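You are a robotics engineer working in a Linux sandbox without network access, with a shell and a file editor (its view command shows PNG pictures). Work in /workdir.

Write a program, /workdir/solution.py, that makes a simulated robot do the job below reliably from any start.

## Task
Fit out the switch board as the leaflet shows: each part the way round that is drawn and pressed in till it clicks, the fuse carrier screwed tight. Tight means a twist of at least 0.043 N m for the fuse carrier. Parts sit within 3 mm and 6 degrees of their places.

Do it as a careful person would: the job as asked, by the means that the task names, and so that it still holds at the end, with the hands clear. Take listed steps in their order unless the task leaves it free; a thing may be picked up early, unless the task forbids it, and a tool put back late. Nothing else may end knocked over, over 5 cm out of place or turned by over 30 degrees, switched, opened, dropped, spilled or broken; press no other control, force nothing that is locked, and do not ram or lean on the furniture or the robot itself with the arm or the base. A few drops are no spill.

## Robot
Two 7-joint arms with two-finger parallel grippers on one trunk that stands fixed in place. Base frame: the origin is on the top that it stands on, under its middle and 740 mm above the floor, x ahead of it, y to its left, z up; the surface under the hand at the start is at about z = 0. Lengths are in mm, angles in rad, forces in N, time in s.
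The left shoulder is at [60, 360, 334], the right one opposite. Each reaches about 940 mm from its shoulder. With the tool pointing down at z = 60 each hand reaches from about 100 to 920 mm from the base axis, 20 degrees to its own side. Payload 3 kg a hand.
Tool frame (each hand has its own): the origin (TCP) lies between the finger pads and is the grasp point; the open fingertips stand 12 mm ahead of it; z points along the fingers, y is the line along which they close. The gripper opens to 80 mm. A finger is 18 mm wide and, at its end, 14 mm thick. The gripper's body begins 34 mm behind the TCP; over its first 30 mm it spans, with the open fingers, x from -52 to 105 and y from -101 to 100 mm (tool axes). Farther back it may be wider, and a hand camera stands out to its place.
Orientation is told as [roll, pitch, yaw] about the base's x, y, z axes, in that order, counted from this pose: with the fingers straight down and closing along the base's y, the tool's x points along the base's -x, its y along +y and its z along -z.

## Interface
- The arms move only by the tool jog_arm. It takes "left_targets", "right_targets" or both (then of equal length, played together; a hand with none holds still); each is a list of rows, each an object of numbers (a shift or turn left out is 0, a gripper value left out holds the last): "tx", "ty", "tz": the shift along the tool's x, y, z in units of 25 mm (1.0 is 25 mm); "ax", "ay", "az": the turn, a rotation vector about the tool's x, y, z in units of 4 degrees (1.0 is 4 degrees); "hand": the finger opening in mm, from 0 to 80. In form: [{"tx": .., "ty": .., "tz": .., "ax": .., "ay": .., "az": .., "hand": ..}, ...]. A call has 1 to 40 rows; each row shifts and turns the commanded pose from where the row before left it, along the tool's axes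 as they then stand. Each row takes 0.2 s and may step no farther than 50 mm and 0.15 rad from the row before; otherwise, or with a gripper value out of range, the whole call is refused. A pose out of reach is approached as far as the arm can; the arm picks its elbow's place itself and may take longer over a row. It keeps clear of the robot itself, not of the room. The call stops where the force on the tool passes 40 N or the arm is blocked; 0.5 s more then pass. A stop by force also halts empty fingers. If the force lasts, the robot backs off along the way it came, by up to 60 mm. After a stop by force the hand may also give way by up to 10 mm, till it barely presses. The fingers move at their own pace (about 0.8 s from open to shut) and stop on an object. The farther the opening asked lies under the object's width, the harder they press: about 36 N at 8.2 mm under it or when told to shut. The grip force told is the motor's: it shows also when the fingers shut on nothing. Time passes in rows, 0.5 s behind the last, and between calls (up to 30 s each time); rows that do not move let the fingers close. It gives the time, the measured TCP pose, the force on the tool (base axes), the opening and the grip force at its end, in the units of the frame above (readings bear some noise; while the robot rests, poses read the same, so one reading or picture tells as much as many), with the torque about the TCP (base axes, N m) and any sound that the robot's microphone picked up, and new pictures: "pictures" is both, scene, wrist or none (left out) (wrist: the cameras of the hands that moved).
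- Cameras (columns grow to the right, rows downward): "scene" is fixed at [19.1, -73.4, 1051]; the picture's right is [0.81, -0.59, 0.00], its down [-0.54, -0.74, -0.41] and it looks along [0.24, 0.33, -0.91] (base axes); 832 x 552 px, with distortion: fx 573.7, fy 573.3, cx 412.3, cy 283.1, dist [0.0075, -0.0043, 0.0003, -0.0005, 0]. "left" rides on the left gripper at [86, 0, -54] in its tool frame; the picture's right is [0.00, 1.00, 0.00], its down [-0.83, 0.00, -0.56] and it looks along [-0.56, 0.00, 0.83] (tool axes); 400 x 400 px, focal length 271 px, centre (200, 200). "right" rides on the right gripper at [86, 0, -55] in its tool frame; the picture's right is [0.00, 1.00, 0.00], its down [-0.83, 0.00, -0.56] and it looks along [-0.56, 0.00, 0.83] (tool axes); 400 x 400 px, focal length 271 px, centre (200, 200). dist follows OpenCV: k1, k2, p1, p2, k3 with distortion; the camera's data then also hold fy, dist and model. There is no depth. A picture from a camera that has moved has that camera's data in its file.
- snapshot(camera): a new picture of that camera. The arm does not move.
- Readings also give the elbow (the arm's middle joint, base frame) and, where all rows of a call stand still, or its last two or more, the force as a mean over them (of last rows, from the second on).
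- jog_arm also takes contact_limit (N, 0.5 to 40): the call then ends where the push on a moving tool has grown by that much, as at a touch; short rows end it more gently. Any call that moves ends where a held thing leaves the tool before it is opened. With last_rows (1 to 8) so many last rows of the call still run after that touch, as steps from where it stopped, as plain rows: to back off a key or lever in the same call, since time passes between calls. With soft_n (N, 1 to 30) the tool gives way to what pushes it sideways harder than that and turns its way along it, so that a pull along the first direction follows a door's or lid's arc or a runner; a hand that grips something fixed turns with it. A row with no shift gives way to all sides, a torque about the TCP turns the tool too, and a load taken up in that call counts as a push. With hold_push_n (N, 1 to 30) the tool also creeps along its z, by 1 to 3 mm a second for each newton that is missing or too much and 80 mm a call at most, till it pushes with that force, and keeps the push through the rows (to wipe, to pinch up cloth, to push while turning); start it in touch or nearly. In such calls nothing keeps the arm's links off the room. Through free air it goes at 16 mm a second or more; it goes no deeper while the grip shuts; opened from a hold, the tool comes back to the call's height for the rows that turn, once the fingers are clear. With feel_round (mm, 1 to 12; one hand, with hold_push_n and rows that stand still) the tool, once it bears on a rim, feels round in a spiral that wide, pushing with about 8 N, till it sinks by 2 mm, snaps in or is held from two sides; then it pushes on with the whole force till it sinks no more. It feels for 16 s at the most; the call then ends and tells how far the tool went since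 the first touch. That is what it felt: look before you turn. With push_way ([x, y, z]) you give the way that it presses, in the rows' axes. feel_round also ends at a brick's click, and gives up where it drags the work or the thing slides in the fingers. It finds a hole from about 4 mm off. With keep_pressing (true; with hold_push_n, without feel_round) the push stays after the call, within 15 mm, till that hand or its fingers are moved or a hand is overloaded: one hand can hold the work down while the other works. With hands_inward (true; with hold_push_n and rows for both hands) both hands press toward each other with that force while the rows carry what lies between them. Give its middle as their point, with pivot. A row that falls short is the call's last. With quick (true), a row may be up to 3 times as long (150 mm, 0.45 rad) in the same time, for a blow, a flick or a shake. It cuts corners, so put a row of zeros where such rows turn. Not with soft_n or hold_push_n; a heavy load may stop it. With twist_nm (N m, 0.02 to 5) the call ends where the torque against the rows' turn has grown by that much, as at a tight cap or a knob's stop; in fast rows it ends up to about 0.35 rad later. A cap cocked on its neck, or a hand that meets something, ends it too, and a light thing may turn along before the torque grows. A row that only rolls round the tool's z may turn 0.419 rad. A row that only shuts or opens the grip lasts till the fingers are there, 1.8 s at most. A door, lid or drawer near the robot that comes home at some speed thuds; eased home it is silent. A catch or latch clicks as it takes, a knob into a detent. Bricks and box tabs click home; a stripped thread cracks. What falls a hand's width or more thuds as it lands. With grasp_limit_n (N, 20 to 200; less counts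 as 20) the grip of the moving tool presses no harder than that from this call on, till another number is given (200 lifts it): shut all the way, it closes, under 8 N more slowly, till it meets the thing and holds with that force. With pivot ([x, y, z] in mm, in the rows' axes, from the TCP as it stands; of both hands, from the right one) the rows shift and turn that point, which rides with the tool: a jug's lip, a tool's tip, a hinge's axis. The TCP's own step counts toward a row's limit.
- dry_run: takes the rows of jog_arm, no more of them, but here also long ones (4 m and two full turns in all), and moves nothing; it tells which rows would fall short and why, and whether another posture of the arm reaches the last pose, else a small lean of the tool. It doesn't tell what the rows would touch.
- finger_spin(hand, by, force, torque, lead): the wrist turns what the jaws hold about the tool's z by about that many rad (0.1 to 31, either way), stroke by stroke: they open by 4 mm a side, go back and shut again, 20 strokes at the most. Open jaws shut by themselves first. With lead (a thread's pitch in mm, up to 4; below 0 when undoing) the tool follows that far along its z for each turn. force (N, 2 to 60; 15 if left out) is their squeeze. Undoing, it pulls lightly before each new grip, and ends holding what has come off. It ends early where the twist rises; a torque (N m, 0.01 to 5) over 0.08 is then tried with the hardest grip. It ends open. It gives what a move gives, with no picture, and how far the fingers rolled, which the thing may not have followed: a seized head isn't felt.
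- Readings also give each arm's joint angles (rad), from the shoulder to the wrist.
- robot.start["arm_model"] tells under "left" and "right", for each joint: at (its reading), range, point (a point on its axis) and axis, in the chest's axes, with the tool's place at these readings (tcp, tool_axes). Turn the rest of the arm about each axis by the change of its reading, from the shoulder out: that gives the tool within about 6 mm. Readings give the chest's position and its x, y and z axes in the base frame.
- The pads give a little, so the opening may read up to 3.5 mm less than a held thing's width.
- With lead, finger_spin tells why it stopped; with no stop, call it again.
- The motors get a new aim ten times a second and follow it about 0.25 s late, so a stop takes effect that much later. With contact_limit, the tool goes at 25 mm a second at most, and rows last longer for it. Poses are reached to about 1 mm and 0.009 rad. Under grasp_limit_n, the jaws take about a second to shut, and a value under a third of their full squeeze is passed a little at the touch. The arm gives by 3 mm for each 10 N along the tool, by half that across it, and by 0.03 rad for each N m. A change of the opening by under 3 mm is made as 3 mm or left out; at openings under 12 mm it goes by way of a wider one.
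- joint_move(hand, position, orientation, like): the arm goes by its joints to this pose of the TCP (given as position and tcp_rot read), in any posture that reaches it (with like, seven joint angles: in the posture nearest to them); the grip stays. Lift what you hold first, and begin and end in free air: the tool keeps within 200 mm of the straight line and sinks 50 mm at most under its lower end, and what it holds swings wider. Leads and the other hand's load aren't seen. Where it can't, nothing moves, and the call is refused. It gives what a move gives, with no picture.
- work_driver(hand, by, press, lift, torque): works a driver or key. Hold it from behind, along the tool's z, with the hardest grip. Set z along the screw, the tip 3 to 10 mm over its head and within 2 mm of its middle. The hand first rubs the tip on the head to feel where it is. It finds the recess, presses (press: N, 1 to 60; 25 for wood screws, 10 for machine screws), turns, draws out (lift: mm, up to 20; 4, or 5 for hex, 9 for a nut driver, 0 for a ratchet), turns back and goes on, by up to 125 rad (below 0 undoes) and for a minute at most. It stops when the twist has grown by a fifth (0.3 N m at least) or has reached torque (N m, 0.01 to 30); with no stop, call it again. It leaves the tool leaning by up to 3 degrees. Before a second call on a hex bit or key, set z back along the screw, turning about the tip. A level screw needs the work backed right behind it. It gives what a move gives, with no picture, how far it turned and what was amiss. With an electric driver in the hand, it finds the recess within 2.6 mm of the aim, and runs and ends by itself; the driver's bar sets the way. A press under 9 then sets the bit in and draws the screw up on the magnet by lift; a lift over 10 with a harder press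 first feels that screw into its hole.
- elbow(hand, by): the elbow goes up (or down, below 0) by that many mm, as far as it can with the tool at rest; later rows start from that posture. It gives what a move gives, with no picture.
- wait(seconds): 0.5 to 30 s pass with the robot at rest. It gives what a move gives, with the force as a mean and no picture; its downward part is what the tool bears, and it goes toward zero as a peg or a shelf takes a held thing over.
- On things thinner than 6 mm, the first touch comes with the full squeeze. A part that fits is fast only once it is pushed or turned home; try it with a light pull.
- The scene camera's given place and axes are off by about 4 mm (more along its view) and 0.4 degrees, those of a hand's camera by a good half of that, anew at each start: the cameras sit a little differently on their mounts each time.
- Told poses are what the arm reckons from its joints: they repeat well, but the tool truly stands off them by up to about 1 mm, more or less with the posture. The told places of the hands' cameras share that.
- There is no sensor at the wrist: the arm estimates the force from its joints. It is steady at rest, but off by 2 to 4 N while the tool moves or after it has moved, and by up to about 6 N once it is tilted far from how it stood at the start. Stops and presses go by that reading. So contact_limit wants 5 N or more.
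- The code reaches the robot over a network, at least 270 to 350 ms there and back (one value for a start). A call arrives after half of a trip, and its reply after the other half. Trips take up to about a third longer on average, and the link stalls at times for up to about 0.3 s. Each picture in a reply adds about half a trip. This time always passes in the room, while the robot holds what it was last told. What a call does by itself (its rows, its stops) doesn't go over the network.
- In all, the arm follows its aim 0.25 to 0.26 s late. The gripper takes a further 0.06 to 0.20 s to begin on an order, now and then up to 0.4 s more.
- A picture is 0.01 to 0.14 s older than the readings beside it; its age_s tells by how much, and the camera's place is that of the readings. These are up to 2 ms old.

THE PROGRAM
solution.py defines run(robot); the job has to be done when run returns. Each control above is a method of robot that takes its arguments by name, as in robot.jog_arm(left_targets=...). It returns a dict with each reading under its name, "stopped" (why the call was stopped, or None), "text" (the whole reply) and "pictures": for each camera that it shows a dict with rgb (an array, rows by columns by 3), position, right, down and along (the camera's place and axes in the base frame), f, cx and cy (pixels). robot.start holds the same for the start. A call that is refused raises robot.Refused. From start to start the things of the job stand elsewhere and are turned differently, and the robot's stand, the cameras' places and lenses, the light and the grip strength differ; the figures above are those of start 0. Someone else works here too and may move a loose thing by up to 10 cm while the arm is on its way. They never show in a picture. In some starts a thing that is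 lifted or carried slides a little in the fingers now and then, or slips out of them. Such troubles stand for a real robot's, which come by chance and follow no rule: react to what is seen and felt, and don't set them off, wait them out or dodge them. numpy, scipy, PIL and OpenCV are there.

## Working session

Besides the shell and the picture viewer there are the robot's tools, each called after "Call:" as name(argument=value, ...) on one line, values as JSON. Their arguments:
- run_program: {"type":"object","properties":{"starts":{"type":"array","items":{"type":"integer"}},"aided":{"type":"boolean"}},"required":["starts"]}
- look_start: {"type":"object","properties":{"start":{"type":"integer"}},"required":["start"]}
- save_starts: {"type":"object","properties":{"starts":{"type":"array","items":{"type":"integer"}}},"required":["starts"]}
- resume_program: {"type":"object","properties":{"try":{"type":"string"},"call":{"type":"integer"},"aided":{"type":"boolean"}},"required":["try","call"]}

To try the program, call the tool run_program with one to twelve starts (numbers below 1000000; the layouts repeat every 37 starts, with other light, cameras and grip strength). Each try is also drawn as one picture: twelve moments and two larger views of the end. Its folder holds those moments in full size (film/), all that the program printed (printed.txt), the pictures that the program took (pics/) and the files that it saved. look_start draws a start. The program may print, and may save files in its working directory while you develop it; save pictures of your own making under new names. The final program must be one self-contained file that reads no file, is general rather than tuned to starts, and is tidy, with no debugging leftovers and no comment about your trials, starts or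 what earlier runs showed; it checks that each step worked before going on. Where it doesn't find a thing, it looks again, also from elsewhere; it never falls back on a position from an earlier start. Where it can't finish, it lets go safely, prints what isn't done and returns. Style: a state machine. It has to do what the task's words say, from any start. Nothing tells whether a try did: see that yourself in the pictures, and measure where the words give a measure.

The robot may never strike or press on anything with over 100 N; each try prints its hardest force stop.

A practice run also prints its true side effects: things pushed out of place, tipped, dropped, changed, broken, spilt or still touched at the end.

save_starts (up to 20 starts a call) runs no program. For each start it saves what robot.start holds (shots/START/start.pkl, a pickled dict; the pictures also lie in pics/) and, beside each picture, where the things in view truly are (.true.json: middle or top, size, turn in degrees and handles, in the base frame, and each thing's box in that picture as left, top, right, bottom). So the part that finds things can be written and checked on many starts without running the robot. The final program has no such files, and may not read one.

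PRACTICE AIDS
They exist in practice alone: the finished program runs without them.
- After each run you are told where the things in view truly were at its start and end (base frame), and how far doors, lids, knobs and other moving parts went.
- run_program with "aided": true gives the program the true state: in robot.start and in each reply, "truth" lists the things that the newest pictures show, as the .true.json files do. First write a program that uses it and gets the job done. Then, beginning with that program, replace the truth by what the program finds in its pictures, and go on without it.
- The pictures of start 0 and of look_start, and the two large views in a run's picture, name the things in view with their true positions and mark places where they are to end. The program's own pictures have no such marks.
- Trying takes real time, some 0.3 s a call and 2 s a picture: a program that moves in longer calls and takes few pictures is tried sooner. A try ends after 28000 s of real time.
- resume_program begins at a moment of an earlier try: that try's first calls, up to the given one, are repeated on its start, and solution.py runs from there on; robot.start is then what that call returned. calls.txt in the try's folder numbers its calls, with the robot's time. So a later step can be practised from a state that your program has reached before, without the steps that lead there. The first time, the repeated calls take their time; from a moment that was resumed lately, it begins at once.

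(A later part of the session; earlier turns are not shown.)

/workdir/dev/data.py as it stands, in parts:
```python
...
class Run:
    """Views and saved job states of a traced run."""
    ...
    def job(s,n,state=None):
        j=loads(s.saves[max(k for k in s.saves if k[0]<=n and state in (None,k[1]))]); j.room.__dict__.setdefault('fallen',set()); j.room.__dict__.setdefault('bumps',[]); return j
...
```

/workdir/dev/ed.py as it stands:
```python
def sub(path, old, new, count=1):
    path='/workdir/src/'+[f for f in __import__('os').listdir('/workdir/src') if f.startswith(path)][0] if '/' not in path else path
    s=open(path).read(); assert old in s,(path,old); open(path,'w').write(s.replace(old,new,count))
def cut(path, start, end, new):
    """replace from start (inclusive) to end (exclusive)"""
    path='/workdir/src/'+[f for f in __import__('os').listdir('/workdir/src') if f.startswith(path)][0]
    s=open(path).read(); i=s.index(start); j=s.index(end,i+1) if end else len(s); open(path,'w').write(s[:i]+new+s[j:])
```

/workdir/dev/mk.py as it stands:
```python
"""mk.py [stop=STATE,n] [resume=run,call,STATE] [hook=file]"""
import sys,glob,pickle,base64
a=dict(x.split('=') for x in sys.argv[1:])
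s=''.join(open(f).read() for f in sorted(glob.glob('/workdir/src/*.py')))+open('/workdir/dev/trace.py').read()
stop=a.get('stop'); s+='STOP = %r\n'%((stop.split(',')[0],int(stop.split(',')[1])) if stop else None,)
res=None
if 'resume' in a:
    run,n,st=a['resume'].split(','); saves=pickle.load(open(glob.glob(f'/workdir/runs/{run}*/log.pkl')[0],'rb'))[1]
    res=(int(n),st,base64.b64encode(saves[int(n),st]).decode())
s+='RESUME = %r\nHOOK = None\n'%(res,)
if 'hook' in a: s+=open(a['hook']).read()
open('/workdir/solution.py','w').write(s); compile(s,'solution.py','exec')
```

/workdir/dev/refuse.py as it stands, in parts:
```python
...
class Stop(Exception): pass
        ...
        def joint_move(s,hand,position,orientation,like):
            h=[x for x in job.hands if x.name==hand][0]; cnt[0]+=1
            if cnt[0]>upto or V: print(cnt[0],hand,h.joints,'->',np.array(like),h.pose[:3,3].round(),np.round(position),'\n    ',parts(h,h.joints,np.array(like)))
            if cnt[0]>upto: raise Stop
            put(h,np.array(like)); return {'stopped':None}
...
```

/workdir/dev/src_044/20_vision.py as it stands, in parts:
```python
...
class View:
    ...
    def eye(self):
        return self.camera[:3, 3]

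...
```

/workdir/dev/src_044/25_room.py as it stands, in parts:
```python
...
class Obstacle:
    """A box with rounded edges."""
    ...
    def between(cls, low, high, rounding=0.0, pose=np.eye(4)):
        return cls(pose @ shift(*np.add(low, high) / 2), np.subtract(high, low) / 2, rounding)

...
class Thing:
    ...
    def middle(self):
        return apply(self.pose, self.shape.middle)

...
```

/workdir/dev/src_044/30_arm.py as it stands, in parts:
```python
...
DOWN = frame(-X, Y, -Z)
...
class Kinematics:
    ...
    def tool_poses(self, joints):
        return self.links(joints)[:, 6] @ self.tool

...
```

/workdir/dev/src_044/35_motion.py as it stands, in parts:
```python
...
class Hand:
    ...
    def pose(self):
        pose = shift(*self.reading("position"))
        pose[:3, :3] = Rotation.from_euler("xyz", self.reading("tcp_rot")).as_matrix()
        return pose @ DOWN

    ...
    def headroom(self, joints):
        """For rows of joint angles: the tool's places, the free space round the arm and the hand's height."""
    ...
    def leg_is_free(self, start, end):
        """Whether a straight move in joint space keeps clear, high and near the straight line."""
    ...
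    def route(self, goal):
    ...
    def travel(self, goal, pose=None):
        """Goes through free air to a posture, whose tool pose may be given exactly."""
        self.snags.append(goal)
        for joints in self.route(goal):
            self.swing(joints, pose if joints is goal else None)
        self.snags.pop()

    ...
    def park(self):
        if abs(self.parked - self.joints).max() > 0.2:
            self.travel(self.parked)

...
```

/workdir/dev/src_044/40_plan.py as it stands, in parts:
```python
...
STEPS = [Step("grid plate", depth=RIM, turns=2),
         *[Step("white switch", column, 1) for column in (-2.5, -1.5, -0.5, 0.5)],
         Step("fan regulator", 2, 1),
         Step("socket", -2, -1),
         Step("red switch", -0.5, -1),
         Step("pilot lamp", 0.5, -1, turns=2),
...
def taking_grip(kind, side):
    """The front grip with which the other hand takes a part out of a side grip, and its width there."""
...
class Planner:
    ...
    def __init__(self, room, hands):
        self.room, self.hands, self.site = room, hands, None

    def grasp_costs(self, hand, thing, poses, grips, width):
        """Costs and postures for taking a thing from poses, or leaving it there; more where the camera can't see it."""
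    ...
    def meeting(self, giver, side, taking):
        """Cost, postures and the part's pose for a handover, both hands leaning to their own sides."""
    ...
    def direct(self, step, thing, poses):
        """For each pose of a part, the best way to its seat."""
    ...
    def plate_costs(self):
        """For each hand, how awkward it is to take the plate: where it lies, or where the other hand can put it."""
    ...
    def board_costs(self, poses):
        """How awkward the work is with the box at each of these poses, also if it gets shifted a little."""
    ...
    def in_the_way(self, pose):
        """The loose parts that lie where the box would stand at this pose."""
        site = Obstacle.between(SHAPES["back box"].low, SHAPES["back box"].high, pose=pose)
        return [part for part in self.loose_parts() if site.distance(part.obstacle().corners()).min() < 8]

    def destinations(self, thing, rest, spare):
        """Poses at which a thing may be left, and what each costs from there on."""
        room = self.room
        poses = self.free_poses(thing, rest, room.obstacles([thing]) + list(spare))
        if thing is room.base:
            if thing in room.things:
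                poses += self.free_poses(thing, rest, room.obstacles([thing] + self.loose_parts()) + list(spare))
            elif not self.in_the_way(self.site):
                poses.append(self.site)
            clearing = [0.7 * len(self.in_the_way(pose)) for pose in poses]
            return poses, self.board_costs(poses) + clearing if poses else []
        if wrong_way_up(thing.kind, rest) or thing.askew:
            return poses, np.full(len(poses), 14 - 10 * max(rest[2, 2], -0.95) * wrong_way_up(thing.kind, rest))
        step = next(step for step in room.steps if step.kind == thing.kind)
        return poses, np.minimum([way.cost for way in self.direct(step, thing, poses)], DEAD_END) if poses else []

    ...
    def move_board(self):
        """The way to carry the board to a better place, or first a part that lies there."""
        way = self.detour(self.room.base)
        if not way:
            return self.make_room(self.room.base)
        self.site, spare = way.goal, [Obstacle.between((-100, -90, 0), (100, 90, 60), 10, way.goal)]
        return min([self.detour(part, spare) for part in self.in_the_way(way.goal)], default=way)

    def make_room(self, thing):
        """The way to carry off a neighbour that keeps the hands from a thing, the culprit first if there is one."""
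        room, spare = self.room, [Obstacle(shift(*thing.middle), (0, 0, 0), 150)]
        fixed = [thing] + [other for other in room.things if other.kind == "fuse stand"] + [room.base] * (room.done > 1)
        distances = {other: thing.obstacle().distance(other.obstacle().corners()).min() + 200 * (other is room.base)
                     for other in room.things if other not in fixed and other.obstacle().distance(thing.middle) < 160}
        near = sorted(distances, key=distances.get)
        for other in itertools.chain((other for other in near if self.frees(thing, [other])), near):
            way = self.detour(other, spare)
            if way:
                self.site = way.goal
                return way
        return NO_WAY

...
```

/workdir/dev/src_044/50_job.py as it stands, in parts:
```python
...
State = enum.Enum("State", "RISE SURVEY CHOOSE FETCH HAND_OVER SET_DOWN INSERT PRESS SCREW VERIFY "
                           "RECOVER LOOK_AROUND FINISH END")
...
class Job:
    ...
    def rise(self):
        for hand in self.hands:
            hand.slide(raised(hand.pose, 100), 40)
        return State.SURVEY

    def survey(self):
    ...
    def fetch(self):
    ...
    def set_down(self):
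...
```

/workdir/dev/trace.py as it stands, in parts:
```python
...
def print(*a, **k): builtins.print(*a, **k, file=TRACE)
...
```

View /workdir/runs/044_start31/film.png

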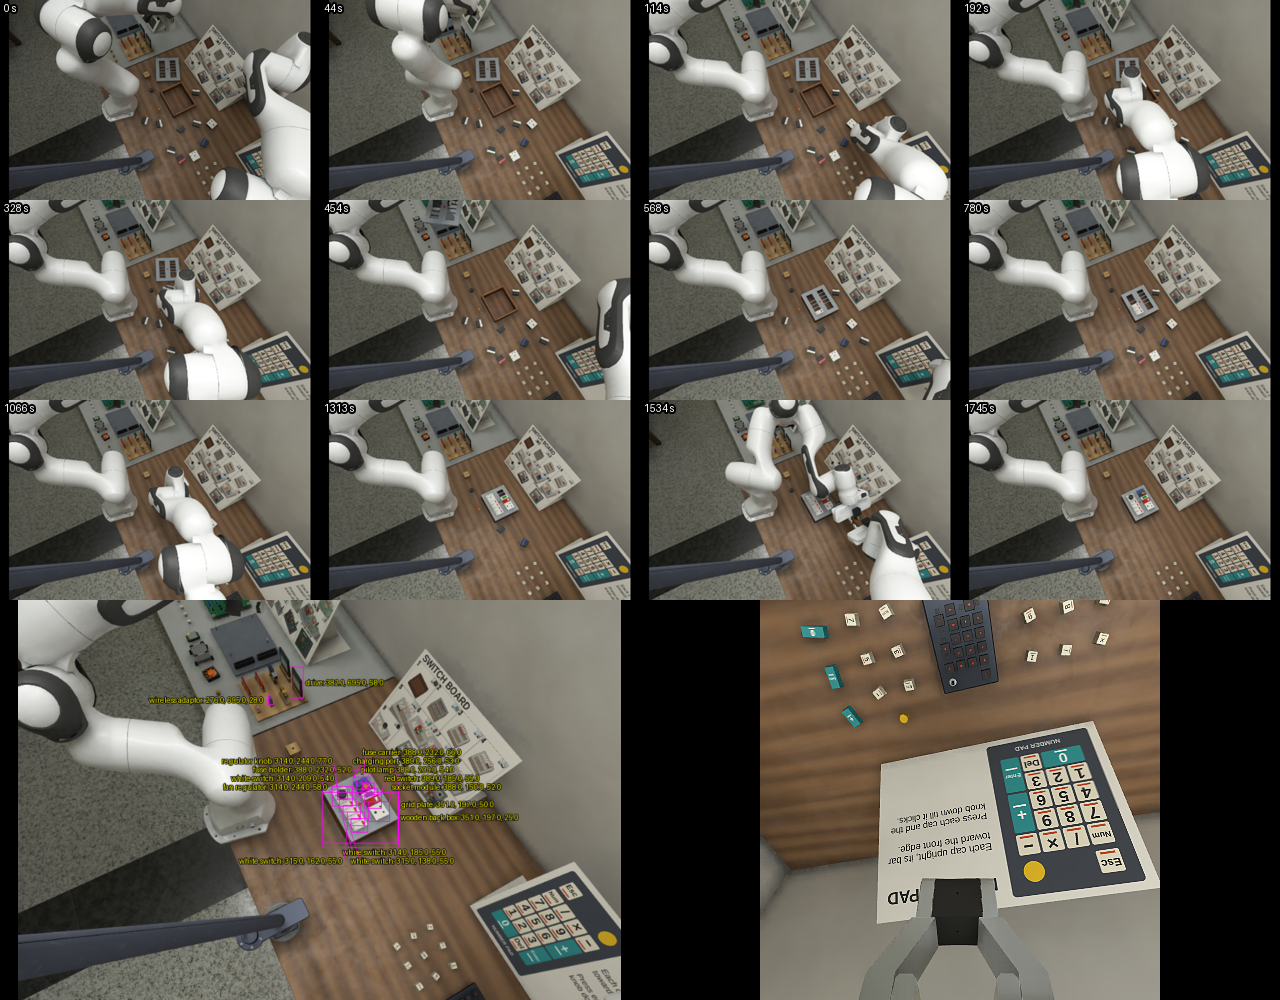

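```bash
cd /workdir; python3 dev/mk.py
```

```text
(no output)
```

Call:
run_program(starts=[31,35,36], aided=true)

```text
start 31: the program ran to its end; ended at 1794 s after 760 calls; force stops 0; side effects: none; picture: runs/045_start31/film.png
truly, at the start (base frame, mm): wooden back box middle [358.0, 230.0, 25.0], turned -90.0 degrees; grid plate middle [411.0, 461.0, 8.0], turned -115.0 degrees; white switch middle [490.0, 223.0, 11.0], turned -124.0 degrees; white switch middle [117.0, 200.0, 11.0], turned 135.0 degrees; white switch middle [184.0, 144.0, 11.0], turned 166.0 degrees; white switch middle [385.0, 43.0, 11.0], turned -136.0 degrees; fan regulator middle [274.0, -109.0, 22.0], turned 91.0 degrees; socket module middle [460.0, 0.0, 16.0], turned -165.0 degrees; red switch middle [199.0, -92.0, 11.0], turned 95.0 degrees; pilot lamp middle [175.0, -24.0, 11.0], turned 47.0 degrees; fuse holder middle [285.0, 55.0, 11.0], turned -78.0 degrees; charging port middle [367.0, -77.0, 11.0], turned -58.0 degrees; fuse carrier middle [228.0, 218.0, 8.0], turned -84.0 degrees; regulator knob middle [244.0, 371.0, 8.0], turned 51.0 degrees; drive middle [382.0, 695.0, 58.0], turned -180.0 degrees; power module middle [329.0, 695.0, 30.0], turned -180.0 degrees
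truly, at the end (base frame, mm): wooden back box middle [350.0, 212.0, 25.0], turned -90.0 degrees; grid plate middle [350.0, 212.0, 50.0], turned -90.0 degrees; white switch middle [387.0, 224.0, 55.0], turned -90.0 degrees; white switch middle [387.0, 200.0, 55.0], turned -90.0 degrees; white switch middle [387.0, 271.0, 55.0], turned -90.0 degrees; white switch middle [387.0, 247.0, 54.0], turned -90.0 degrees; fan regulator middle [387.0, 165.0, 58.0], turned -90.0 degrees; socket module middle [313.0, 259.0, 52.0], turned -90.0 degrees; red switch middle [313.0, 224.0, 55.0], turned -90.0 degrees; pilot lamp middle [313.0, 201.0, 54.0], turned -90.0 degrees; fuse holder middle [313.0, 177.0, 52.0], turned -90.0 degrees; charging port middle [313.0, 154.0, 53.0], turned -90.0 degrees; fuse carrier middle [313.0, 177.0, 66.0], turned -104.0 degrees; regulator knob middle [387.0, 165.0, 77.0], turned -26.0 degrees; drive middle [382.0, 695.0, 58.0], turned -180.0 degrees; wireless adaptor middle [276.0, 695.0, 28.0], turned -90.0 degrees
END #759 1793s fitted 13 cpu 433

start 35: the program ran to its end; ended at 1252 s after 669 calls; force stops 0; side effects: none; picture: runs/045_start35/film.png
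truly, at the start (base frame, mm): wooden back box middle [418.0, 71.0, 25.0], turned 2.0 degrees; grid plate middle [419.0, 331.0, 8.0], turned -92.0 degrees; white switch middle [179.0, -301.0, 11.0], turned 121.0 degrees; white switch middle [209.0, -8.0, 11.0], turned -75.0 degrees; white switch middle [448.0, -101.0, 11.0], turned 23.0 degrees; white switch middle [296.0, -108.0, 11.0], turned 144.0 degrees; fan regulator middle [453.0, -246.0, 22.0], turned -56.0 degrees; socket module middle [555.0, -161.0, 16.0], turned 34.0 degrees; red switch middle [269.0, 115.0, 11.0], turned 140.0 degrees; pilot lamp middle [135.0, -213.0, 11.0], turned -125.0 degrees; fuse holder middle [138.0, 124.0, 11.0], turned 171.0 degrees; charging port middle [244.0, -202.0, 11.0], turned -9.0 degrees; fuse carrier middle [263.0, 180.0, 8.0], turned 98.0 degrees; regulator knob middle [282.0, 28.0, 8.0], turned 147.0 degrees; leaflet middle [625.0, 102.0, 133.0], turned -90.0 degrees; key cap middle [356.0, -345.0, 7.0], turned -113.0 degrees
truly, at the end (base frame, mm): wooden back box middle [419.0, 72.0, 25.0], turned 2.0 degrees; grid plate middle [419.0, 72.0, 50.0], turned -178.0 degrees; white switch middle [408.0, 35.0, 55.0], turned -178.0 degrees; white switch middle [479.0, 37.0, 55.0], turned -178.0 degrees; white switch middle [432.0, 35.0, 55.0], turned -178.0 degrees; white switch middle [455.0, 36.0, 54.0], turned -178.0 degrees; fan regulator middle [373.0, 33.0, 58.0], turned -178.0 degrees; socket module middle [464.0, 110.0, 52.0], turned -178.0 degrees; red switch middle [429.0, 109.0, 55.0], turned -178.0 degrees; pilot lamp middle [406.0, 109.0, 54.0], turned -178.0 degrees; fuse holder middle [382.0, 108.0, 53.0], turned -178.0 degrees; charging port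 middle [359.0, 107.0, 52.0], turned -178.0 degrees; fuse carrier middle [382.0, 108.0, 67.0], turned 158.0 degrees; regulator knob middle [373.0, 33.0, 77.0], turned 16.0 degrees; network card middle [329.0, 644.0, 36.0], turned 180.0 degrees; drive middle [382.0, 645.0, 58.0], turned -180.0 degrees
END #643 1252s fitted 13 cpu 96

start 36: the program ran to its end; ended at 1512 s after 713 calls; force stops 0; side effects: none; picture: runs/045_start36/film.png
truly, at the start (base frame, mm): wooden back box middle [386.0, 129.0, 25.0], turned -177.0 degrees; grid plate middle [437.0, 373.0, 8.0], turned -92.0 degrees; white switch middle [453.0, -27.0, 11.0], turned 62.0 degrees; white switch middle [315.0, -171.0, 11.0], turned -129.0 degrees; white switch middle [140.0, 87.0, 11.0], turned 169.0 degrees; white switch middle [190.0, 162.0, 11.0], turned -51.0 degrees; fan regulator middle [363.0, -91.0, 22.0], turned 158.0 degrees; socket module middle [540.0, -183.0, 16.0], turned -119.0 degrees; red switch middle [444.0, -248.0, 11.0], turned -5.0 degrees; pilot lamp middle [213.0, -194.0, 11.0], turned 41.0 degrees; fuse holder middle [142.0, 237.0, 11.0], turned 179.0 degrees; charging port middle [164.0, -98.0, 11.0], turned -93.0 degrees; fuse carrier middle [234.0, 327.0, 8.0], turned -119.0 degrees; regulator knob middle [185.0, 384.0, 8.0], turned 140.0 degrees; leaflet middle [642.0, 127.0, 133.0], turned -89.0 degrees; fuse stand middle [263.0, 385.0, 12.0], turned -90.0 degrees
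truly, at the end (base frame, mm): wooden back box middle [382.0, 130.0, 25.0], turned -176.0 degrees; grid plate middle [382.0, 130.0, 50.0], turned 4.0 degrees; white switch middle [345.0, 165.0, 54.0], turned 4.0 degrees; white switch middle [321.0, 164.0, 55.0], turned 4.0 degrees; white switch middle [392.0, 168.0, 54.0], turned 4.0 degrees; white switch middle [368.0, 166.0, 54.0], turned 4.0 degrees; fan regulator middle [427.0, 171.0, 58.0], turned 4.0 degrees; socket module middle [338.0, 90.0, 52.0], turned 4.0 degrees; red switch middle [373.0, 93.0, 55.0], turned 4.0 degrees; pilot lamp middle [397.0, 94.0, 54.0], turned 4.0 degrees; fuse holder middle [420.0, 96.0, 53.0], turned 4.0 degrees; charging port middle [443.0, 97.0, 52.0], turned 4.0 degrees; fuse carrier middle [420.0, 96.0, 66.0], turned -8.0 degrees; regulator knob middle [427.0, 171.0, 77.0], turned -165.0 degrees; drive middle [382.0, 595.0, 58.0], turned -180.0 degrees; key chart middle [586.0, -511.0, 133.0], turned -90.0 degrees
END #709 1512s fitted 13 cpu 177
```

```bash
cd /workdir; python3 dev/show.py 045 | cut -c1-240; python3 dev/show.py 045_start31 0 190 -v | grep -v "follow\|grip\|jog_arm" | cut -c1-200 | head -70
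```

```text
== 045_start31
  Ri Su Fe Se Fe Se Fe
#64  #64 jog_arm stopped in row 4 (right hand): the held thing left the tool; the commanded pose is now the {} F [-1.6, 0.9, 0.9] w 0.0
#64 FETCH: the back box slipped out of the fingers
  Re Lo Fe Se Fe Se Fe Se Fe Se Fe Se Fe Se Fe Se Fe In Ve:plat Fe Ha
#200  #200 POSTURE [ 1.63 0.35 -0.94 2.46 1.81 0.82 -2.38] [1.196, -0.073, -0.492, 2.613, 1.016, 0.271, -1.506]
#200  #200 joint_move stopped (left hand): the held thing left the tool; the commanded pose is now the measured {'heard': 'thud'} F [-0.9, 0.8, -0.6] w 0.0
#200 HAND_OVER: the white switch slipped out of the fingers
  Re Lo Fe Ha In Ve:swit Fe Se Fe In Ve:swit Fe Se Fe Ha In Ve:swit Fe Se Fe Ha In Ve:swit Fe In Ve:regu Fe In Ve:sock Fe Ha In Ve:swit Fe Ha In Ve:lamp Fe Ha In Ve:hold Fe Ha In Ve:port Fe Se Fe Ha In Sc Ve:carr Fe Fe Fe In Ve:knob Fi
#757 END #759 1793s fitted 13 cpu 433
== 045_start35
  Ri Su Fe In Ve:plat Fe Ha In Ve:swit Fe Ha In Ve:swit Fe Se Fe Ha In Ve:swit Fe Se Fe Ha In Ve:swit Fe
#266  #266 follow fan regulator False [0.03 0.96 0.02 0.02] [0. 0. 0.] 0.0 []
#266 FETCH: the fan regulator is not where it was
  Re Lo
#276  #276 follow fan regulator False [0.04 0.96 0.03 0.04] [0. 0. 0.] 0.0 []
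  Fe In
#291  pressed [ 0.13 -0.02 0.56 -0. 0.01 0. ]
  Ve:regu Fe In Ve:sock Fe Ha In Ve:swit Fe Se Fe Ha In Ve:lamp Fe Ha
#438 HAND_OVER: the left arm refused a move: it found no way there; nothing moved
  Re Ha
#439 HAND_OVER: the left arm refused a move: it found no way there; nothing moved
  Re Ha
#441  #441 POSTURE [ 0.93 -0.06 0.09 2.59 -2.49 -0.25 -2.26] [1.223, -0.051, -0.161, 2.557, -2.648, -0.246, -2.068]
#441 HAND_OVER: the left arm refused a move: it found no way there; nothing moved
  Re Ha
#442 HAND_OVER: the left arm refused a move: it found no way there; nothing moved
  Re Ha
#442 HAND_OVER: the left arm refused a move: it found no way there; nothing moved
  Re Ha
#442 HAND_OVER: the left arm refused a move: it found no way there; nothing moved
  Re Ha
#442 HAND_OVER: the left arm refused a move: it found no way there; nothing moved
  Re Ha In Ve:hold Fe Ha In
#520  pressed [ 0.56 -0.31 0.42 -0. -0. 0. ]
  Ve:port Pr Ve:port Fe Ha In Sc Ve:carr Fe Fe Se Fe In Ve:knob Fi
#641 END #643 1252s fitted 13 cpu 96
== 045_start36
  Ri Su Fe Se Fe
#52  #52 follow grid plate False [0.02 0.02 0.02 0.03 0.01 0.03] [0. 0. 0.] 0.0 []
#52 FETCH: the grid plate is not where it was
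  Re Lo
#61  #61 follow grid plate False [0.06 0.06 0.05 0.15 0.07 0.05] [0. 0. 0.] 0.0 []
  Fe In
#75  #75 POSTURE [ 0.97 0.01 -0.37 2.71 0. 0.42 0.67] [0.616, 0.014, -0.017, 2.704, -0.019, 0.424, 0.684]
  Ve:plat Fe Ha In Ve:swit Fe Ha In Ve:swit Fe Ha In Ve:swit Fe Ha In Ve:swit Fe In
#278  #278 joint_move stopped (right hand): the held thing left the tool; the commanded pose is now the measured {'heard': 'thud'} F [-2.4, 0.8, -4.6] w 0.0
#278 INSERT: the fan regulator slipped out of the fingers
  Re Lo Fe Se Lo Fe Ha In
#345  pressed [ 0.48 -0.33 0.54 -0.01 0.02 -0. ]
  Ve:regu Fe In
#374  pressed [ 0.42 0.52 -0.64 0.01 -0. 0. ]
  Ve:sock Fe Ha In Ve:swit Fe Ha In Ve:lamp Fe Se Fe
#496  #496 jog_arm stopped in row 5 (left hand): the held thing left the tool; the commanded pose is now the {} F [-0.3, 1.3, -0.9] w 9.0
#496 FETCH: the fuse holder slipped out of the fingers
  Re Lo Fe Se Lo Fe Ha In Ve:hold Fe Ha In Ve:port Fe Ha In
#642 INSERT: the fuse carrier did not enter its seat
  Re In Sc Ve:carr Fe
#660 FETCH: the right arm has no free way
  Re Fe Se Fe In Ve:knob Fi
#707 END #709 1512s fitted 13 cpu 177
== 045_start31
#0 0s RISE grid plate
#2 3s SURVEY grid plate
 things back box 357,230; grid plate 411,460; socket 460,0; fuse stand 263,484; fan regulator 274,-108; fuse holder 284,56; white switch 384,43; white switch 490,222; white switch 183,143; p
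 way 1.5 white switch [385. 43. 11.] right SET_DOWN tilt 0 w 40.0 cpu 25.5
#27 58s FETCH grid plate
#37 110s SET_DOWN grid plate
 way 2.4 back box [358. 230. 25.] right SET_DOWN tilt 0 w 12.0 cpu 24.7
#43 122s FETCH grid plate
#51 160s SET_DOWN grid plate
 way 2.4 back box [349. 200. 25.] right SET_DOWN tilt 0 w 12.0 cpu 27.3
#56 179s FETCH grid plate
FETCH: the back box slipped out of the fingers
#64 217s RECOVER grid plate
#64 217s LOOK_AROUND grid plate
 things grid plate 411,460; socket 460,0; fuse stand 263,484; fan regulator 274,-108; fuse holder 284,56; white switch 490,222; white switch 184,142; pilot lamp 177,-24; charging port 365,-7
 way 2.5 back box [351. 202. 24.] right SET_DOWN tilt 0 w 12.0 cpu 25.2
#70 228s FETCH grid plate
#78 269s SET_DOWN grid plate
 way 2.4 back box [350. 211. 25.] right SET_DOWN tilt 0 w 12.0 cpu 27.4
#83 288s FETCH grid plate
#91 327s SET_DOWN grid plate
 way 2.4 back box [350. 210. 25.] right SET_DOWN tilt 0 w 12.0 cpu 27.9
#96 345s FETCH grid plate
#104 384s SET_DOWN grid plate
 way 2.4 back box [351. 210. 25.] right SET_DOWN tilt 0 w 12.0 cpu 27.6
#109 403s FETCH grid plate
#117 442s SET_DOWN grid plate
 way 2.4 back box [350. 210. 25.] right SET_DOWN tilt 0 w 12.0 cpu 25.4
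#122 461s FETCH grid plate
#130 498s SET_DOWN grid plate
 way 2.4 back box [351. 210. 25.] right SET_DOWN tilt 0 w 12.0 cpu 25.4
#135 515s FETCH grid plate
#143 552s SET_DOWN grid plate
 way 2.4 back box [350. 210. 25.] right SET_DOWN tilt 0 w 12.0 cpu 25.8
#148 570s FETCH grid plate
#156 608s SET_DOWN grid plate
 way 5.0 grid plate [412. 461. 8.] left INSERT tilt 0 w 33.6 cpu 0.7
#161 626s FETCH grid plate
#173 649s INSERT grid plate
 entered [ 0.24 -0.28 1.68 0. 0. 0. ]
 pressed [ 0.03 -0.28 0.28 0. -0. -0. ] snap
#188 674s VERIFY grid plate
 seen 0.94 [ 0.01 0.01 -0.02 -0. 0. 0. ] True
 way 0.7 white switch [ 481. -107. 11.] left HAND_OVER tilt 0 w 40.0 cpu 4.1
#189 674s FETCH white switch
```

```bash
cd /workdir && cat > dev/t62.py <<'E'
exec(open('dev/lay.py').read())
R=Run('045_start31')
j=R.job(83,'FETCH'); w=j.way; print('goal',w.goal[:3,3],np.degrees(np.arctan2(w.goal[1,0],w.goal[0,0])),w.cost,'site',j.planner.site[:3,3],'in way',j.planner.in_the_way(w.goal))
print('here',j.planner.board_costs([j.room.base.pose]),'there',j.planner.board_costs([w.goal]),j.planner.grasp_costs(w.hand,w.thing,[w.goal],[w.grip],w.width)[0])
print([(t.kind,t.middle.round()[:2]) for t in j.room.things])
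j=R.job(91,'SET_DOWN'); P=j.planner; h=j.holder; th=h.load
poses,later=P.destinations(th,j.rest,j.way.spare); c,_=P.grasp_costs(h,th,poses,[h.grip]*len(poses),h.opening)
print(P.plate_costs(), h.opening)
for p,a,b in zip(poses,later,c): print(p[:2,3],np.degrees(np.arctan2(p[1,0],p[0,0])).round(),a,b)
E
python3 dev/t62.py; python3 dev/show.py 045_start35 424 450 -v | cut -c1-200
```

```text
goal [390. 140.   0.] 135.0 2.3931627908588853 site [390. 140.   0.] in way []
here [4.01] there [1.32] [0.07]
[('grid plate', array([412., 461.])), ('socket', array([460.,   1.])), ('fuse stand', array([263., 485.])), ('fan regulator', array([ 275., -109.])), ('fuse holder', array([285.,  56.])), ('white switch', array([491., 222.])), ('white switch', array([185., 142.])), ('pilot lamp', array([177., -25.])), ('charging port', array([366., -77.])), ('white switch', array([117., 200.])), ('red switch', array([200., -92.])), ('knob', array([244., 371.])), ('fuse carrier', array([228., 217.])), ('white switch', array([ 481., -107.])), ('back box', array([350., 211.]))]
[0.75 0.68] 12.0
[390. 140.] 135.0 0.8117769565683911 0.07113279949899282
[340. 260.] 135.0 0.7992208680795091 0.058393511110845196
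[350. 180.] 180.0 0.8676447261695033 0.12087293083340132
[350. 240.] 180.0 0.8642409970740167 0.11758439172601469
[390. 140.] -135.0 0.8107591342976695 0.18309095612834816
[350. 190.] -135.0 2.2184982772121185 0.17612631895136469
[350. 210.] -90.0 0.7611111269921883 0.3327782580639083
[390. 140.] -45.0 0.8117769565683904 0.20089813917821261
[340. 260.] -45.0 0.7992208680795092 0.42226122066273175
[350. 180.] -0.0 0.867644726169503 0.1365089140547872
[350. 240.] -0.0 0.8642409970740162 0.13889457433138966
[390. 140.] 45.0 0.8107591342976694 0.054360804424990174
[350. 190.] 45.0 2.2184982772121185 0.06335423666388298
[350. 210.] 90.0 0.7611111269921883 0.00396856139407414
[390. 140.] 135.0 0.8117769565683911 0.07113279949899282
== 045_start35
#426 793s VERIFY pilot lamp
 #427 follow board True [0.67 0.67 0.31 0.39 0.32 0.3 ] [ 0.6 0.91 -0.08] 0.3 
 seen 0.67 [-0.02 -0.13 0.53 -0. 0. 0. ] True
 way 3.0 fuse holder [137. 125. 10.] left HAND_OVER tilt 0 w 40.0 cpu 0.1
#427 793s FETCH fuse holder
 #433 follow fuse holder True [ 0.89 -0.9 0.89] [ 0.37 -1.24 0.49] 0.2 
 #435 follow fuse holder True [ 0.93 -0.72 0.93] [0.24 0.02 0.01] 0.1 
#438 820s HAND_OVER fuse holder
HAND_OVER: the left arm refused a move: it found no way there; nothing moved
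#439 822s RECOVER fuse holder
#439 822s HAND_OVER fuse holder
HAND_OVER: the left arm refused a move: it found no way there; nothing moved
#439 822s RECOVER fuse holder
#439 822s HAND_OVER fuse holder
 #441 POSTURE [ 0.93 -0.06 0.09 2.59 -2.49 -0.25 -2.26] [1.223, -0.051, -0.161, 2.557, -2.648, -0.246, -2.068]
HAND_OVER: the left arm refused a move: it found no way there; nothing moved
#442 834s RECOVER fuse holder
#442 834s HAND_OVER fuse holder
HAND_OVER: the left arm refused a move: it found no way there; nothing moved
#442 834s RECOVER fuse holder
#442 834s HAND_OVER fuse holder
HAND_OVER: the left arm refused a move: it found no way there; nothing moved
#442 834s RECOVER fuse holder
#442 834s HAND_OVER fuse holder
HAND_OVER: the left arm refused a move: it found no way there; nothing moved
#442 834s RECOVER fuse holder
#442 834s HAND_OVER fuse holder
HAND_OVER: the left arm refused a move: it found no way there; nothing moved
#442 834s RECOVER fuse holder
#442 834s HAND_OVER fuse holder
 #448 grip [0.98] [-0.26 -0.22 0.52] [0.22 0.24 0. ]
```

```bash
cd /workdir && cat > dev/t63.py <<'E'
exec(open('dev/lay.py').read())
R=Run('045_start35')
print([k for k in R.saves if 436<k[0]<460])
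for key in [k for k in R.saves if 436<k[0]<445 and k[1]=='HAND_OVER']:
    j=R.job(*key); g=j.holder; print(key,'q',g.joints,'tcp',g.pose[:3,3],'snags',len(g.snags))
    taking,width=taking_grip(g.load.kind,g.grip); cost,giving,posture,pose=j.planner.meeting(g,g.grip,taking)
    q0=g.joints
    for q in g.route(giving):
        s=np.linspace(0,1,17)[:,None]; Q=q0+(q-q0)*s; pl,free,low=g.headroom(Q); T=g.arm.tool_poses(Q)
        print('   leg to',q,pl[-1].round(),'free',free.round()[::2],'tilt',np.degrees(np.arccos(-T[:,2,2])).round()[::2]); q0=q
print(g.arm.low,g.arm.high); print(np.array(g.snags))
E
python3 dev/t63.py; sed -n 438,450p runs/045_start35/calls.txt; grep -h -c "refused a move" runs/03[3-6]*/printed.txt runs/03[3-5]*/trace.txt 2>/dev/null | tr '\n' ' '
```

```text
[(438, 'CHOOSE'), (438, 'HAND_OVER'), (439, 'RECOVER'), (439, 'CHOOSE'), (439, 'HAND_OVER'), (442, 'RECOVER'), (442, 'CHOOSE'), (442, 'HAND_OVER'), (458, 'CHOOSE'), (458, 'INSERT')]
(438, 'HAND_OVER') q [ 1.93  0.22 -0.81  2.69 -2.63 -0.34 -2.65] tcp [131.4 125.8  84.4] snags 1
   leg to [ 2.11  0.18 -1.08  2.61 -2.45 -0.12 -2.31] [210.  35. 110.] free [34. 45. 49. 50. 41. 37. 36. 40. 49.] tilt [ 0.  3.  5.  8. 11. 13. 16. 18. 21.]
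   leg to [-0.16  0.36  1.05  2.34  1.43  0.23 -2.16] [420. -70. 180.] free [49. 51. 70. 70. 65. 53. 51. 64. 66.] tilt [21. 23. 24. 23. 20. 19. 23. 32. 45.]
(439, 'HAND_OVER') q [ 2.1   0.18 -1.08  2.61 -2.44 -0.12 -2.33] tcp [210.3  34.2 110.4] snags 3
   leg to [-0.25 -0.29  1.26  2.56 -2.54 -0.37 -2.19] [210.  34. 180.] free [50. 49. 43. 42. 43. 46. 50. 54. 41.] tilt [21. 19. 20. 23. 25. 26. 26. 24. 21.]
   leg to [-0.7   1.48  1.26  2.29 -1.75  0.49  0.06] [420. -70. 130.] free [ 41.  99.  99. 108.  90.  68.  55.  52.  16.] tilt [21. 25. 32. 37. 41. 44. 44. 44. 45.]
(442, 'HAND_OVER') q [-0.25 -0.29  1.27  2.56 -2.55 -0.36 -2.17] tcp [210.4  34.4 179.5] snags 8
   leg to [-0.35  0.19  1.3   2.51 -0.93 -0.21 -1.91] [ 287. -148.  278.] free [40. 61. 67. 56. 60. 85. 83. 81. 98.] tilt [21. 23. 26. 31. 35. 38. 41. 44. 45.]
   leg to [-0.45  0.67  1.32  2.45  0.69 -0.05 -1.64] [420. -70. 180.] free [ 98. 135. 153. 150. 139. 129. 120.  90.  66.] tilt [45. 46. 46. 45. 45. 44. 44. 44. 45.]
[-2.86 -1.73 -2.86  0.1  -2.86 -0.58 -3.65] [2.86 1.73 2.86 2.81 2.86 3.12 2.08]
[[ 1.    0.81 -0.    1.46  0.    0.88  0.02]
 [-0.16  0.36  1.05  2.34  1.43  0.23 -2.16]
 [ 1.69  0.29 -0.89  2.34  1.71  0.69 -2.16]
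 [-0.7   1.48  1.26  2.29 -1.75  0.49  0.06]
 [-0.57  0.94  1.17  2.36 -1.25  0.09 -0.07]
 [-0.5   0.73  1.2   2.5  -0.25 -0.08 -0.86]
 [-0.5   0.76  1.15  2.47 -0.61 -0.06 -0.57]
 [-0.48  0.71  1.28  2.5   0.22 -0.08 -1.25]]
438 820.0 s jog_arm
439 822.5 s joint_move
440 827.5 s joint_move
441 829.9 s joint_move
442 833.5 s joint_move
443 841.3 s joint_move
444 842.9 s joint_move
445 844.9 s joint_move
446 846.6 s joint_move
447 850.0 s joint_move
448 850.3 s snapshot
449 851.7 s jog_arm
450 855.4 s joint_move
0 0 0 0 0 0 0 0 0 0 0 0 0 0 0 0 0 0 0 0 0 0 0 0 0 0 0 0 0 0 2 0 0 0 2 0 0 0 0 0 0 0 
```

```bash
cd /workdir && python3 - <<'E'
exec(open('dev/ed.py').read())
sub('40','self.room, self.hands, self.site = room, hands, None','self.room, self.hands = room, hands')
sub('40','''            elif not self.in_the_way(self.site):
                poses.append(self.site)
            clearing = [0.7 * len(self.in_the_way(pose)) for pose in poses]
            return poses, self.board_costs(poses) + clearing if poses else []
''','''            elif not self.in_the_way(rest):
                poses.append(rest)
            extra = [0.7 * len(self.in_the_way(pose)) - 2 * (pose is rest) for pose in poses]
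            return poses, self.board_costs(poses) + extra if poses else []
''')
sub('40','"""Poses at which a thing may be left, and what each costs from there on."""','"""Poses at which a thing may be left, and what each costs from there on; a lifted box keeps to its goal."""')
sub('40','self.site, spare = way.goal, [Obstacle.between((-100, -90, 0), (100, 90, 60), 10, way.goal)]','spare = [Obstacle.between((-100, -90, 0), (100, 90, 60), 10, way.goal)]')
sub('40','                self.site = way.goal\n','')
E
grep -n "\.site" src/*.py; cat > dev/h10.py <<'E'
def HOOK(job,R):
    job.rise(); job.survey(); P=job.planner; room=job.room
    th=next(t for t in room.things if t.kind=='fuse holder'); L=job.hands[1]
    for _ in range(3):
        if job.holder: break
        job.way=P.direct(STEPS[9],th,[th.pose])[0]; print(job.way.hand.name); job.fetch()
    def mv(q):
        aim=L.arm.tool_poses(q[None])[0]; a=Rotation.from_matrix((aim@DOWN)[:3,:3]).as_euler('xyz')
        try: r=R.r.joint_move(hand='left',position=aim[:3,3].tolist(),orientation=a.tolist(),like=q.tolist())
        except R.Refused as e: return 'REF' if 'no way' in str(e) else str(e)
        t=r['clock']-L.readings['clock']; L.readings.update(r); return 'ok(%.2f,%.1fs)'%(abs(L.joints-q).max(),t)
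    def test(Q0,goals):
        for g in goals:
            out=[]
            for s in (1,.5,.25,.12):
                q=Q0+(np.array(g)-Q0)*s
                if not L.leg_is_free(Q0,q): out.append('blocked'); continue
                r=mv(q); out.append(r)
                if r[:2]=='ok':
                    b=mv(Q0); out.append('back '+b)
                    if b[:2]!='ok': L.travel(Q0)
                    break
            print(np.array(g),out,'w',L.opening)
    A=np.array([2.1,0.18,-1.08,2.61,-2.44,-0.12,-2.33]); B=np.array([-0.25,-0.29,1.27,2.56,-2.55,-0.36,-2.17])
    L.travel(A); test(A,[[-0.16,0.36,1.05,2.34,1.43,0.23,-2.16],[1.69,0.29,-0.89,2.34,1.71,0.69,-2.16]])
    L.travel(B); test(B,[[-0.7,1.48,1.26,2.29,-1.75,0.49,0.06],[-0.57,0.94,1.17,2.36,-1.25,0.09,-0.07],[-0.5,0.73,1.2,2.5,-0.25,-0.08,-0.86]]+[B+0.6*e for e in np.eye(7)[[1,4,5,6]]]+[B-.4*np.eye(7)[3]])
E
python3 dev/mk.py hook=dev/h10.py
```

```text
(no output)
```

Call:
run_program(starts=[35], aided=true)

```text
start 35: the program ran to its end; ended at 138 s after 78 calls; force stops 0; side effects: sb fuse is still touched; picture: runs/046_start35/film.png
truly, at the start (base frame, mm): wooden back box middle [418.0, 71.0, 25.0], turned 2.0 degrees; grid plate middle [419.0, 331.0, 8.0], turned -92.0 degrees; white switch middle [179.0, -301.0, 11.0], turned 121.0 degrees; white switch middle [209.0, -8.0, 11.0], turned -75.0 degrees; white switch middle [448.0, -101.0, 11.0], turned 23.0 degrees; white switch middle [296.0, -108.0, 11.0], turned 144.0 degrees; fan regulator middle [453.0, -246.0, 22.0], turned -56.0 degrees; socket module middle [555.0, -161.0, 16.0], turned 34.0 degrees; red switch middle [269.0, 115.0, 11.0], turned 140.0 degrees; pilot lamp middle [135.0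, -213.0, 11.0], turned -125.0 degrees; fuse holder middle [138.0, 124.0, 11.0], turned 171.0 degrees; charging port middle [244.0, -202.0, 11.0], turned -9.0 degrees; fuse carrier middle [263.0, 180.0, 8.0], turned 98.0 degrees; regulator knob middle [282.0, 28.0, 8.0], turned 147.0 degrees; leaflet middle [625.0, 102.0, 133.0], turned -90.0 degrees; key cap middle [356.0, -345.0, 7.0], turned -113.0 degrees
truly, at the end (base frame, mm): wooden back box middle [418.0, 71.0, 25.0], turned 2.0 degrees; grid plate middle [419.0, 331.0, 8.0], turned -92.0 degrees; white switch middle [179.0, -301.0, 11.0], turned 121.0 degrees; white switch middle [209.0, -8.0, 11.0], turned -75.0 degrees; white switch middle [448.0, -101.0, 11.0], turned 23.0 degrees; white switch middle [296.0, -108.0, 11.0], turned 144.0 degrees; fan regulator middle [453.0, -246.0, 22.0], turned -56.0 degrees; socket module middle [555.0, -161.0, 16.0], turned 34.0 degrees; red switch middle [269.0, 115.0, 11.0], turned 140.0 degrees; pilot lamp middle [135.0, -213.0, 11.0], turned -125.0 degrees; fuse holder middle [218.0, 35.0, 178.0], turned 142.0 degrees; charging port middle [244.0, -202.0, 11.0], turned -9.0 degrees; fuse carrier middle [263.0, 180.0, 8.0], turned 98.0 degrees; regulator knob middle [282.0, 28.0, 8.0], turned 147.0 degrees; key cap middle [249.0, -346.0, 7.0], turned -78.0 degrees; leaflet middle [625.0, 102.0, 133.0], turned -90.0 degrees
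END #41 108s fitted 0 cpu 14
```

```bash
cd /workdir && tail -13 runs/046_start35/trace.txt | cut -c1-200
```

```text
   #34 follow fuse holder True [ 0.91 -0.84  0.9 ] [0.34 0.11 0.09] 0.4 [('fuse holder', [0.8, 0.3, 0.3], 171.0, 86)]
[-0.16  0.36  1.05  2.34  1.43  0.23 -2.16] ['REF', 'REF', 'REF', 'ok(0.04,2.8s)', 'back ok(0.02,1.7s)'] w 39.9
[ 1.69  0.29 -0.89  2.34  1.71  0.69 -2.16] ['REF', 'REF', 'REF', 'ok(0.02,2.7s)', 'back ok(0.07,1.8s)'] w 39.9
   #40 POSTURE [ 0.93 -0.05  0.08  2.59 -2.46 -0.24 -2.29] [1.349, -0.052, -0.29, 2.564, -2.639, -0.23, -2.077]
[-0.7   1.48  1.26  2.29 -1.75  0.49  0.06] ['REF', 'REF', 'REF', 'ok(0.13,2.3s)', 'back ok(0.01,1.4s)'] w 39.9
[-0.57  0.94  1.17  2.36 -1.25  0.09 -0.07] ['REF', 'REF', 'REF', 'ok(0.01,2.4s)', 'back ok(0.01,1.3s)'] w 39.9
[-0.5   0.73  1.2   2.5  -0.25 -0.08 -0.86] ['REF', 'REF', 'REF', 'ok(0.05,2.4s)', 'back ok(0.02,1.3s)'] w 39.9
[-0.25  0.31  1.27  2.56 -2.55 -0.36 -2.17] ['ok(0.03,2.0s)', 'back ok(0.02,2.0s)'] w 39.9
[-0.25 -0.29  1.27  2.56 -1.95 -0.36 -2.17] ['ok(0.04,1.8s)', 'back ok(0.02,1.8s)'] w 39.9
[-0.25 -0.29  1.27  2.56 -2.55  0.24 -2.17] ['ok(0.02,1.9s)', 'back ok(0.02,1.8s)'] w 39.9
[-0.25 -0.29  1.27  2.56 -2.55 -0.36 -1.57] ['ok(0.03,1.8s)', 'back ok(0.05,1.8s)'] w 39.9
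[-0.25 -0.29  1.27  2.16 -2.55 -0.36 -2.17] ['ok(0.02,1.7s)', 'back ok(0.05,1.7s)'] w 39.9
END #41 108s fitted 0 cpu 14
```

```bash
cd /workdir && python3 - <<'E'
s=open('dev/h10.py').read()
i=s.index('    def test'); j=s.index('    A=np.array')
s=s[:i]+'''    def sw(q,n):
        r=mv(q)
        if r[:2]=='ok': return r[2:]
        if not n: return ' STUCK%s>%s '%(L.joints,q)
        a=sw((L.joints+q)/2,n-1)
        return '['+a+('' if 'STUCK' in a else sw(q,n-1))+']'
    def test(Q0,goals):
        for g in goals:
            g=np.array(g)
            if not L.leg_is_free(L.joints,g): print('blocked'); continue
            print(g,sw(g,4)); print('   back',sw(Q0,4),L.opening)
'''+s[j:]
s=s.replace("+[B+0.6*e for e in np.eye(7)[[1,4,5,6]]]+[B-.4*np.eye(7)[3]]","")
s+='''    job.purpose=State.SET_DOWN; job.set_down(); L.park()
'''
open('dev/h10.py','w').write(s)
E
python3 dev/mk.py hook=dev/h10.py
```

```text
(no output)
```

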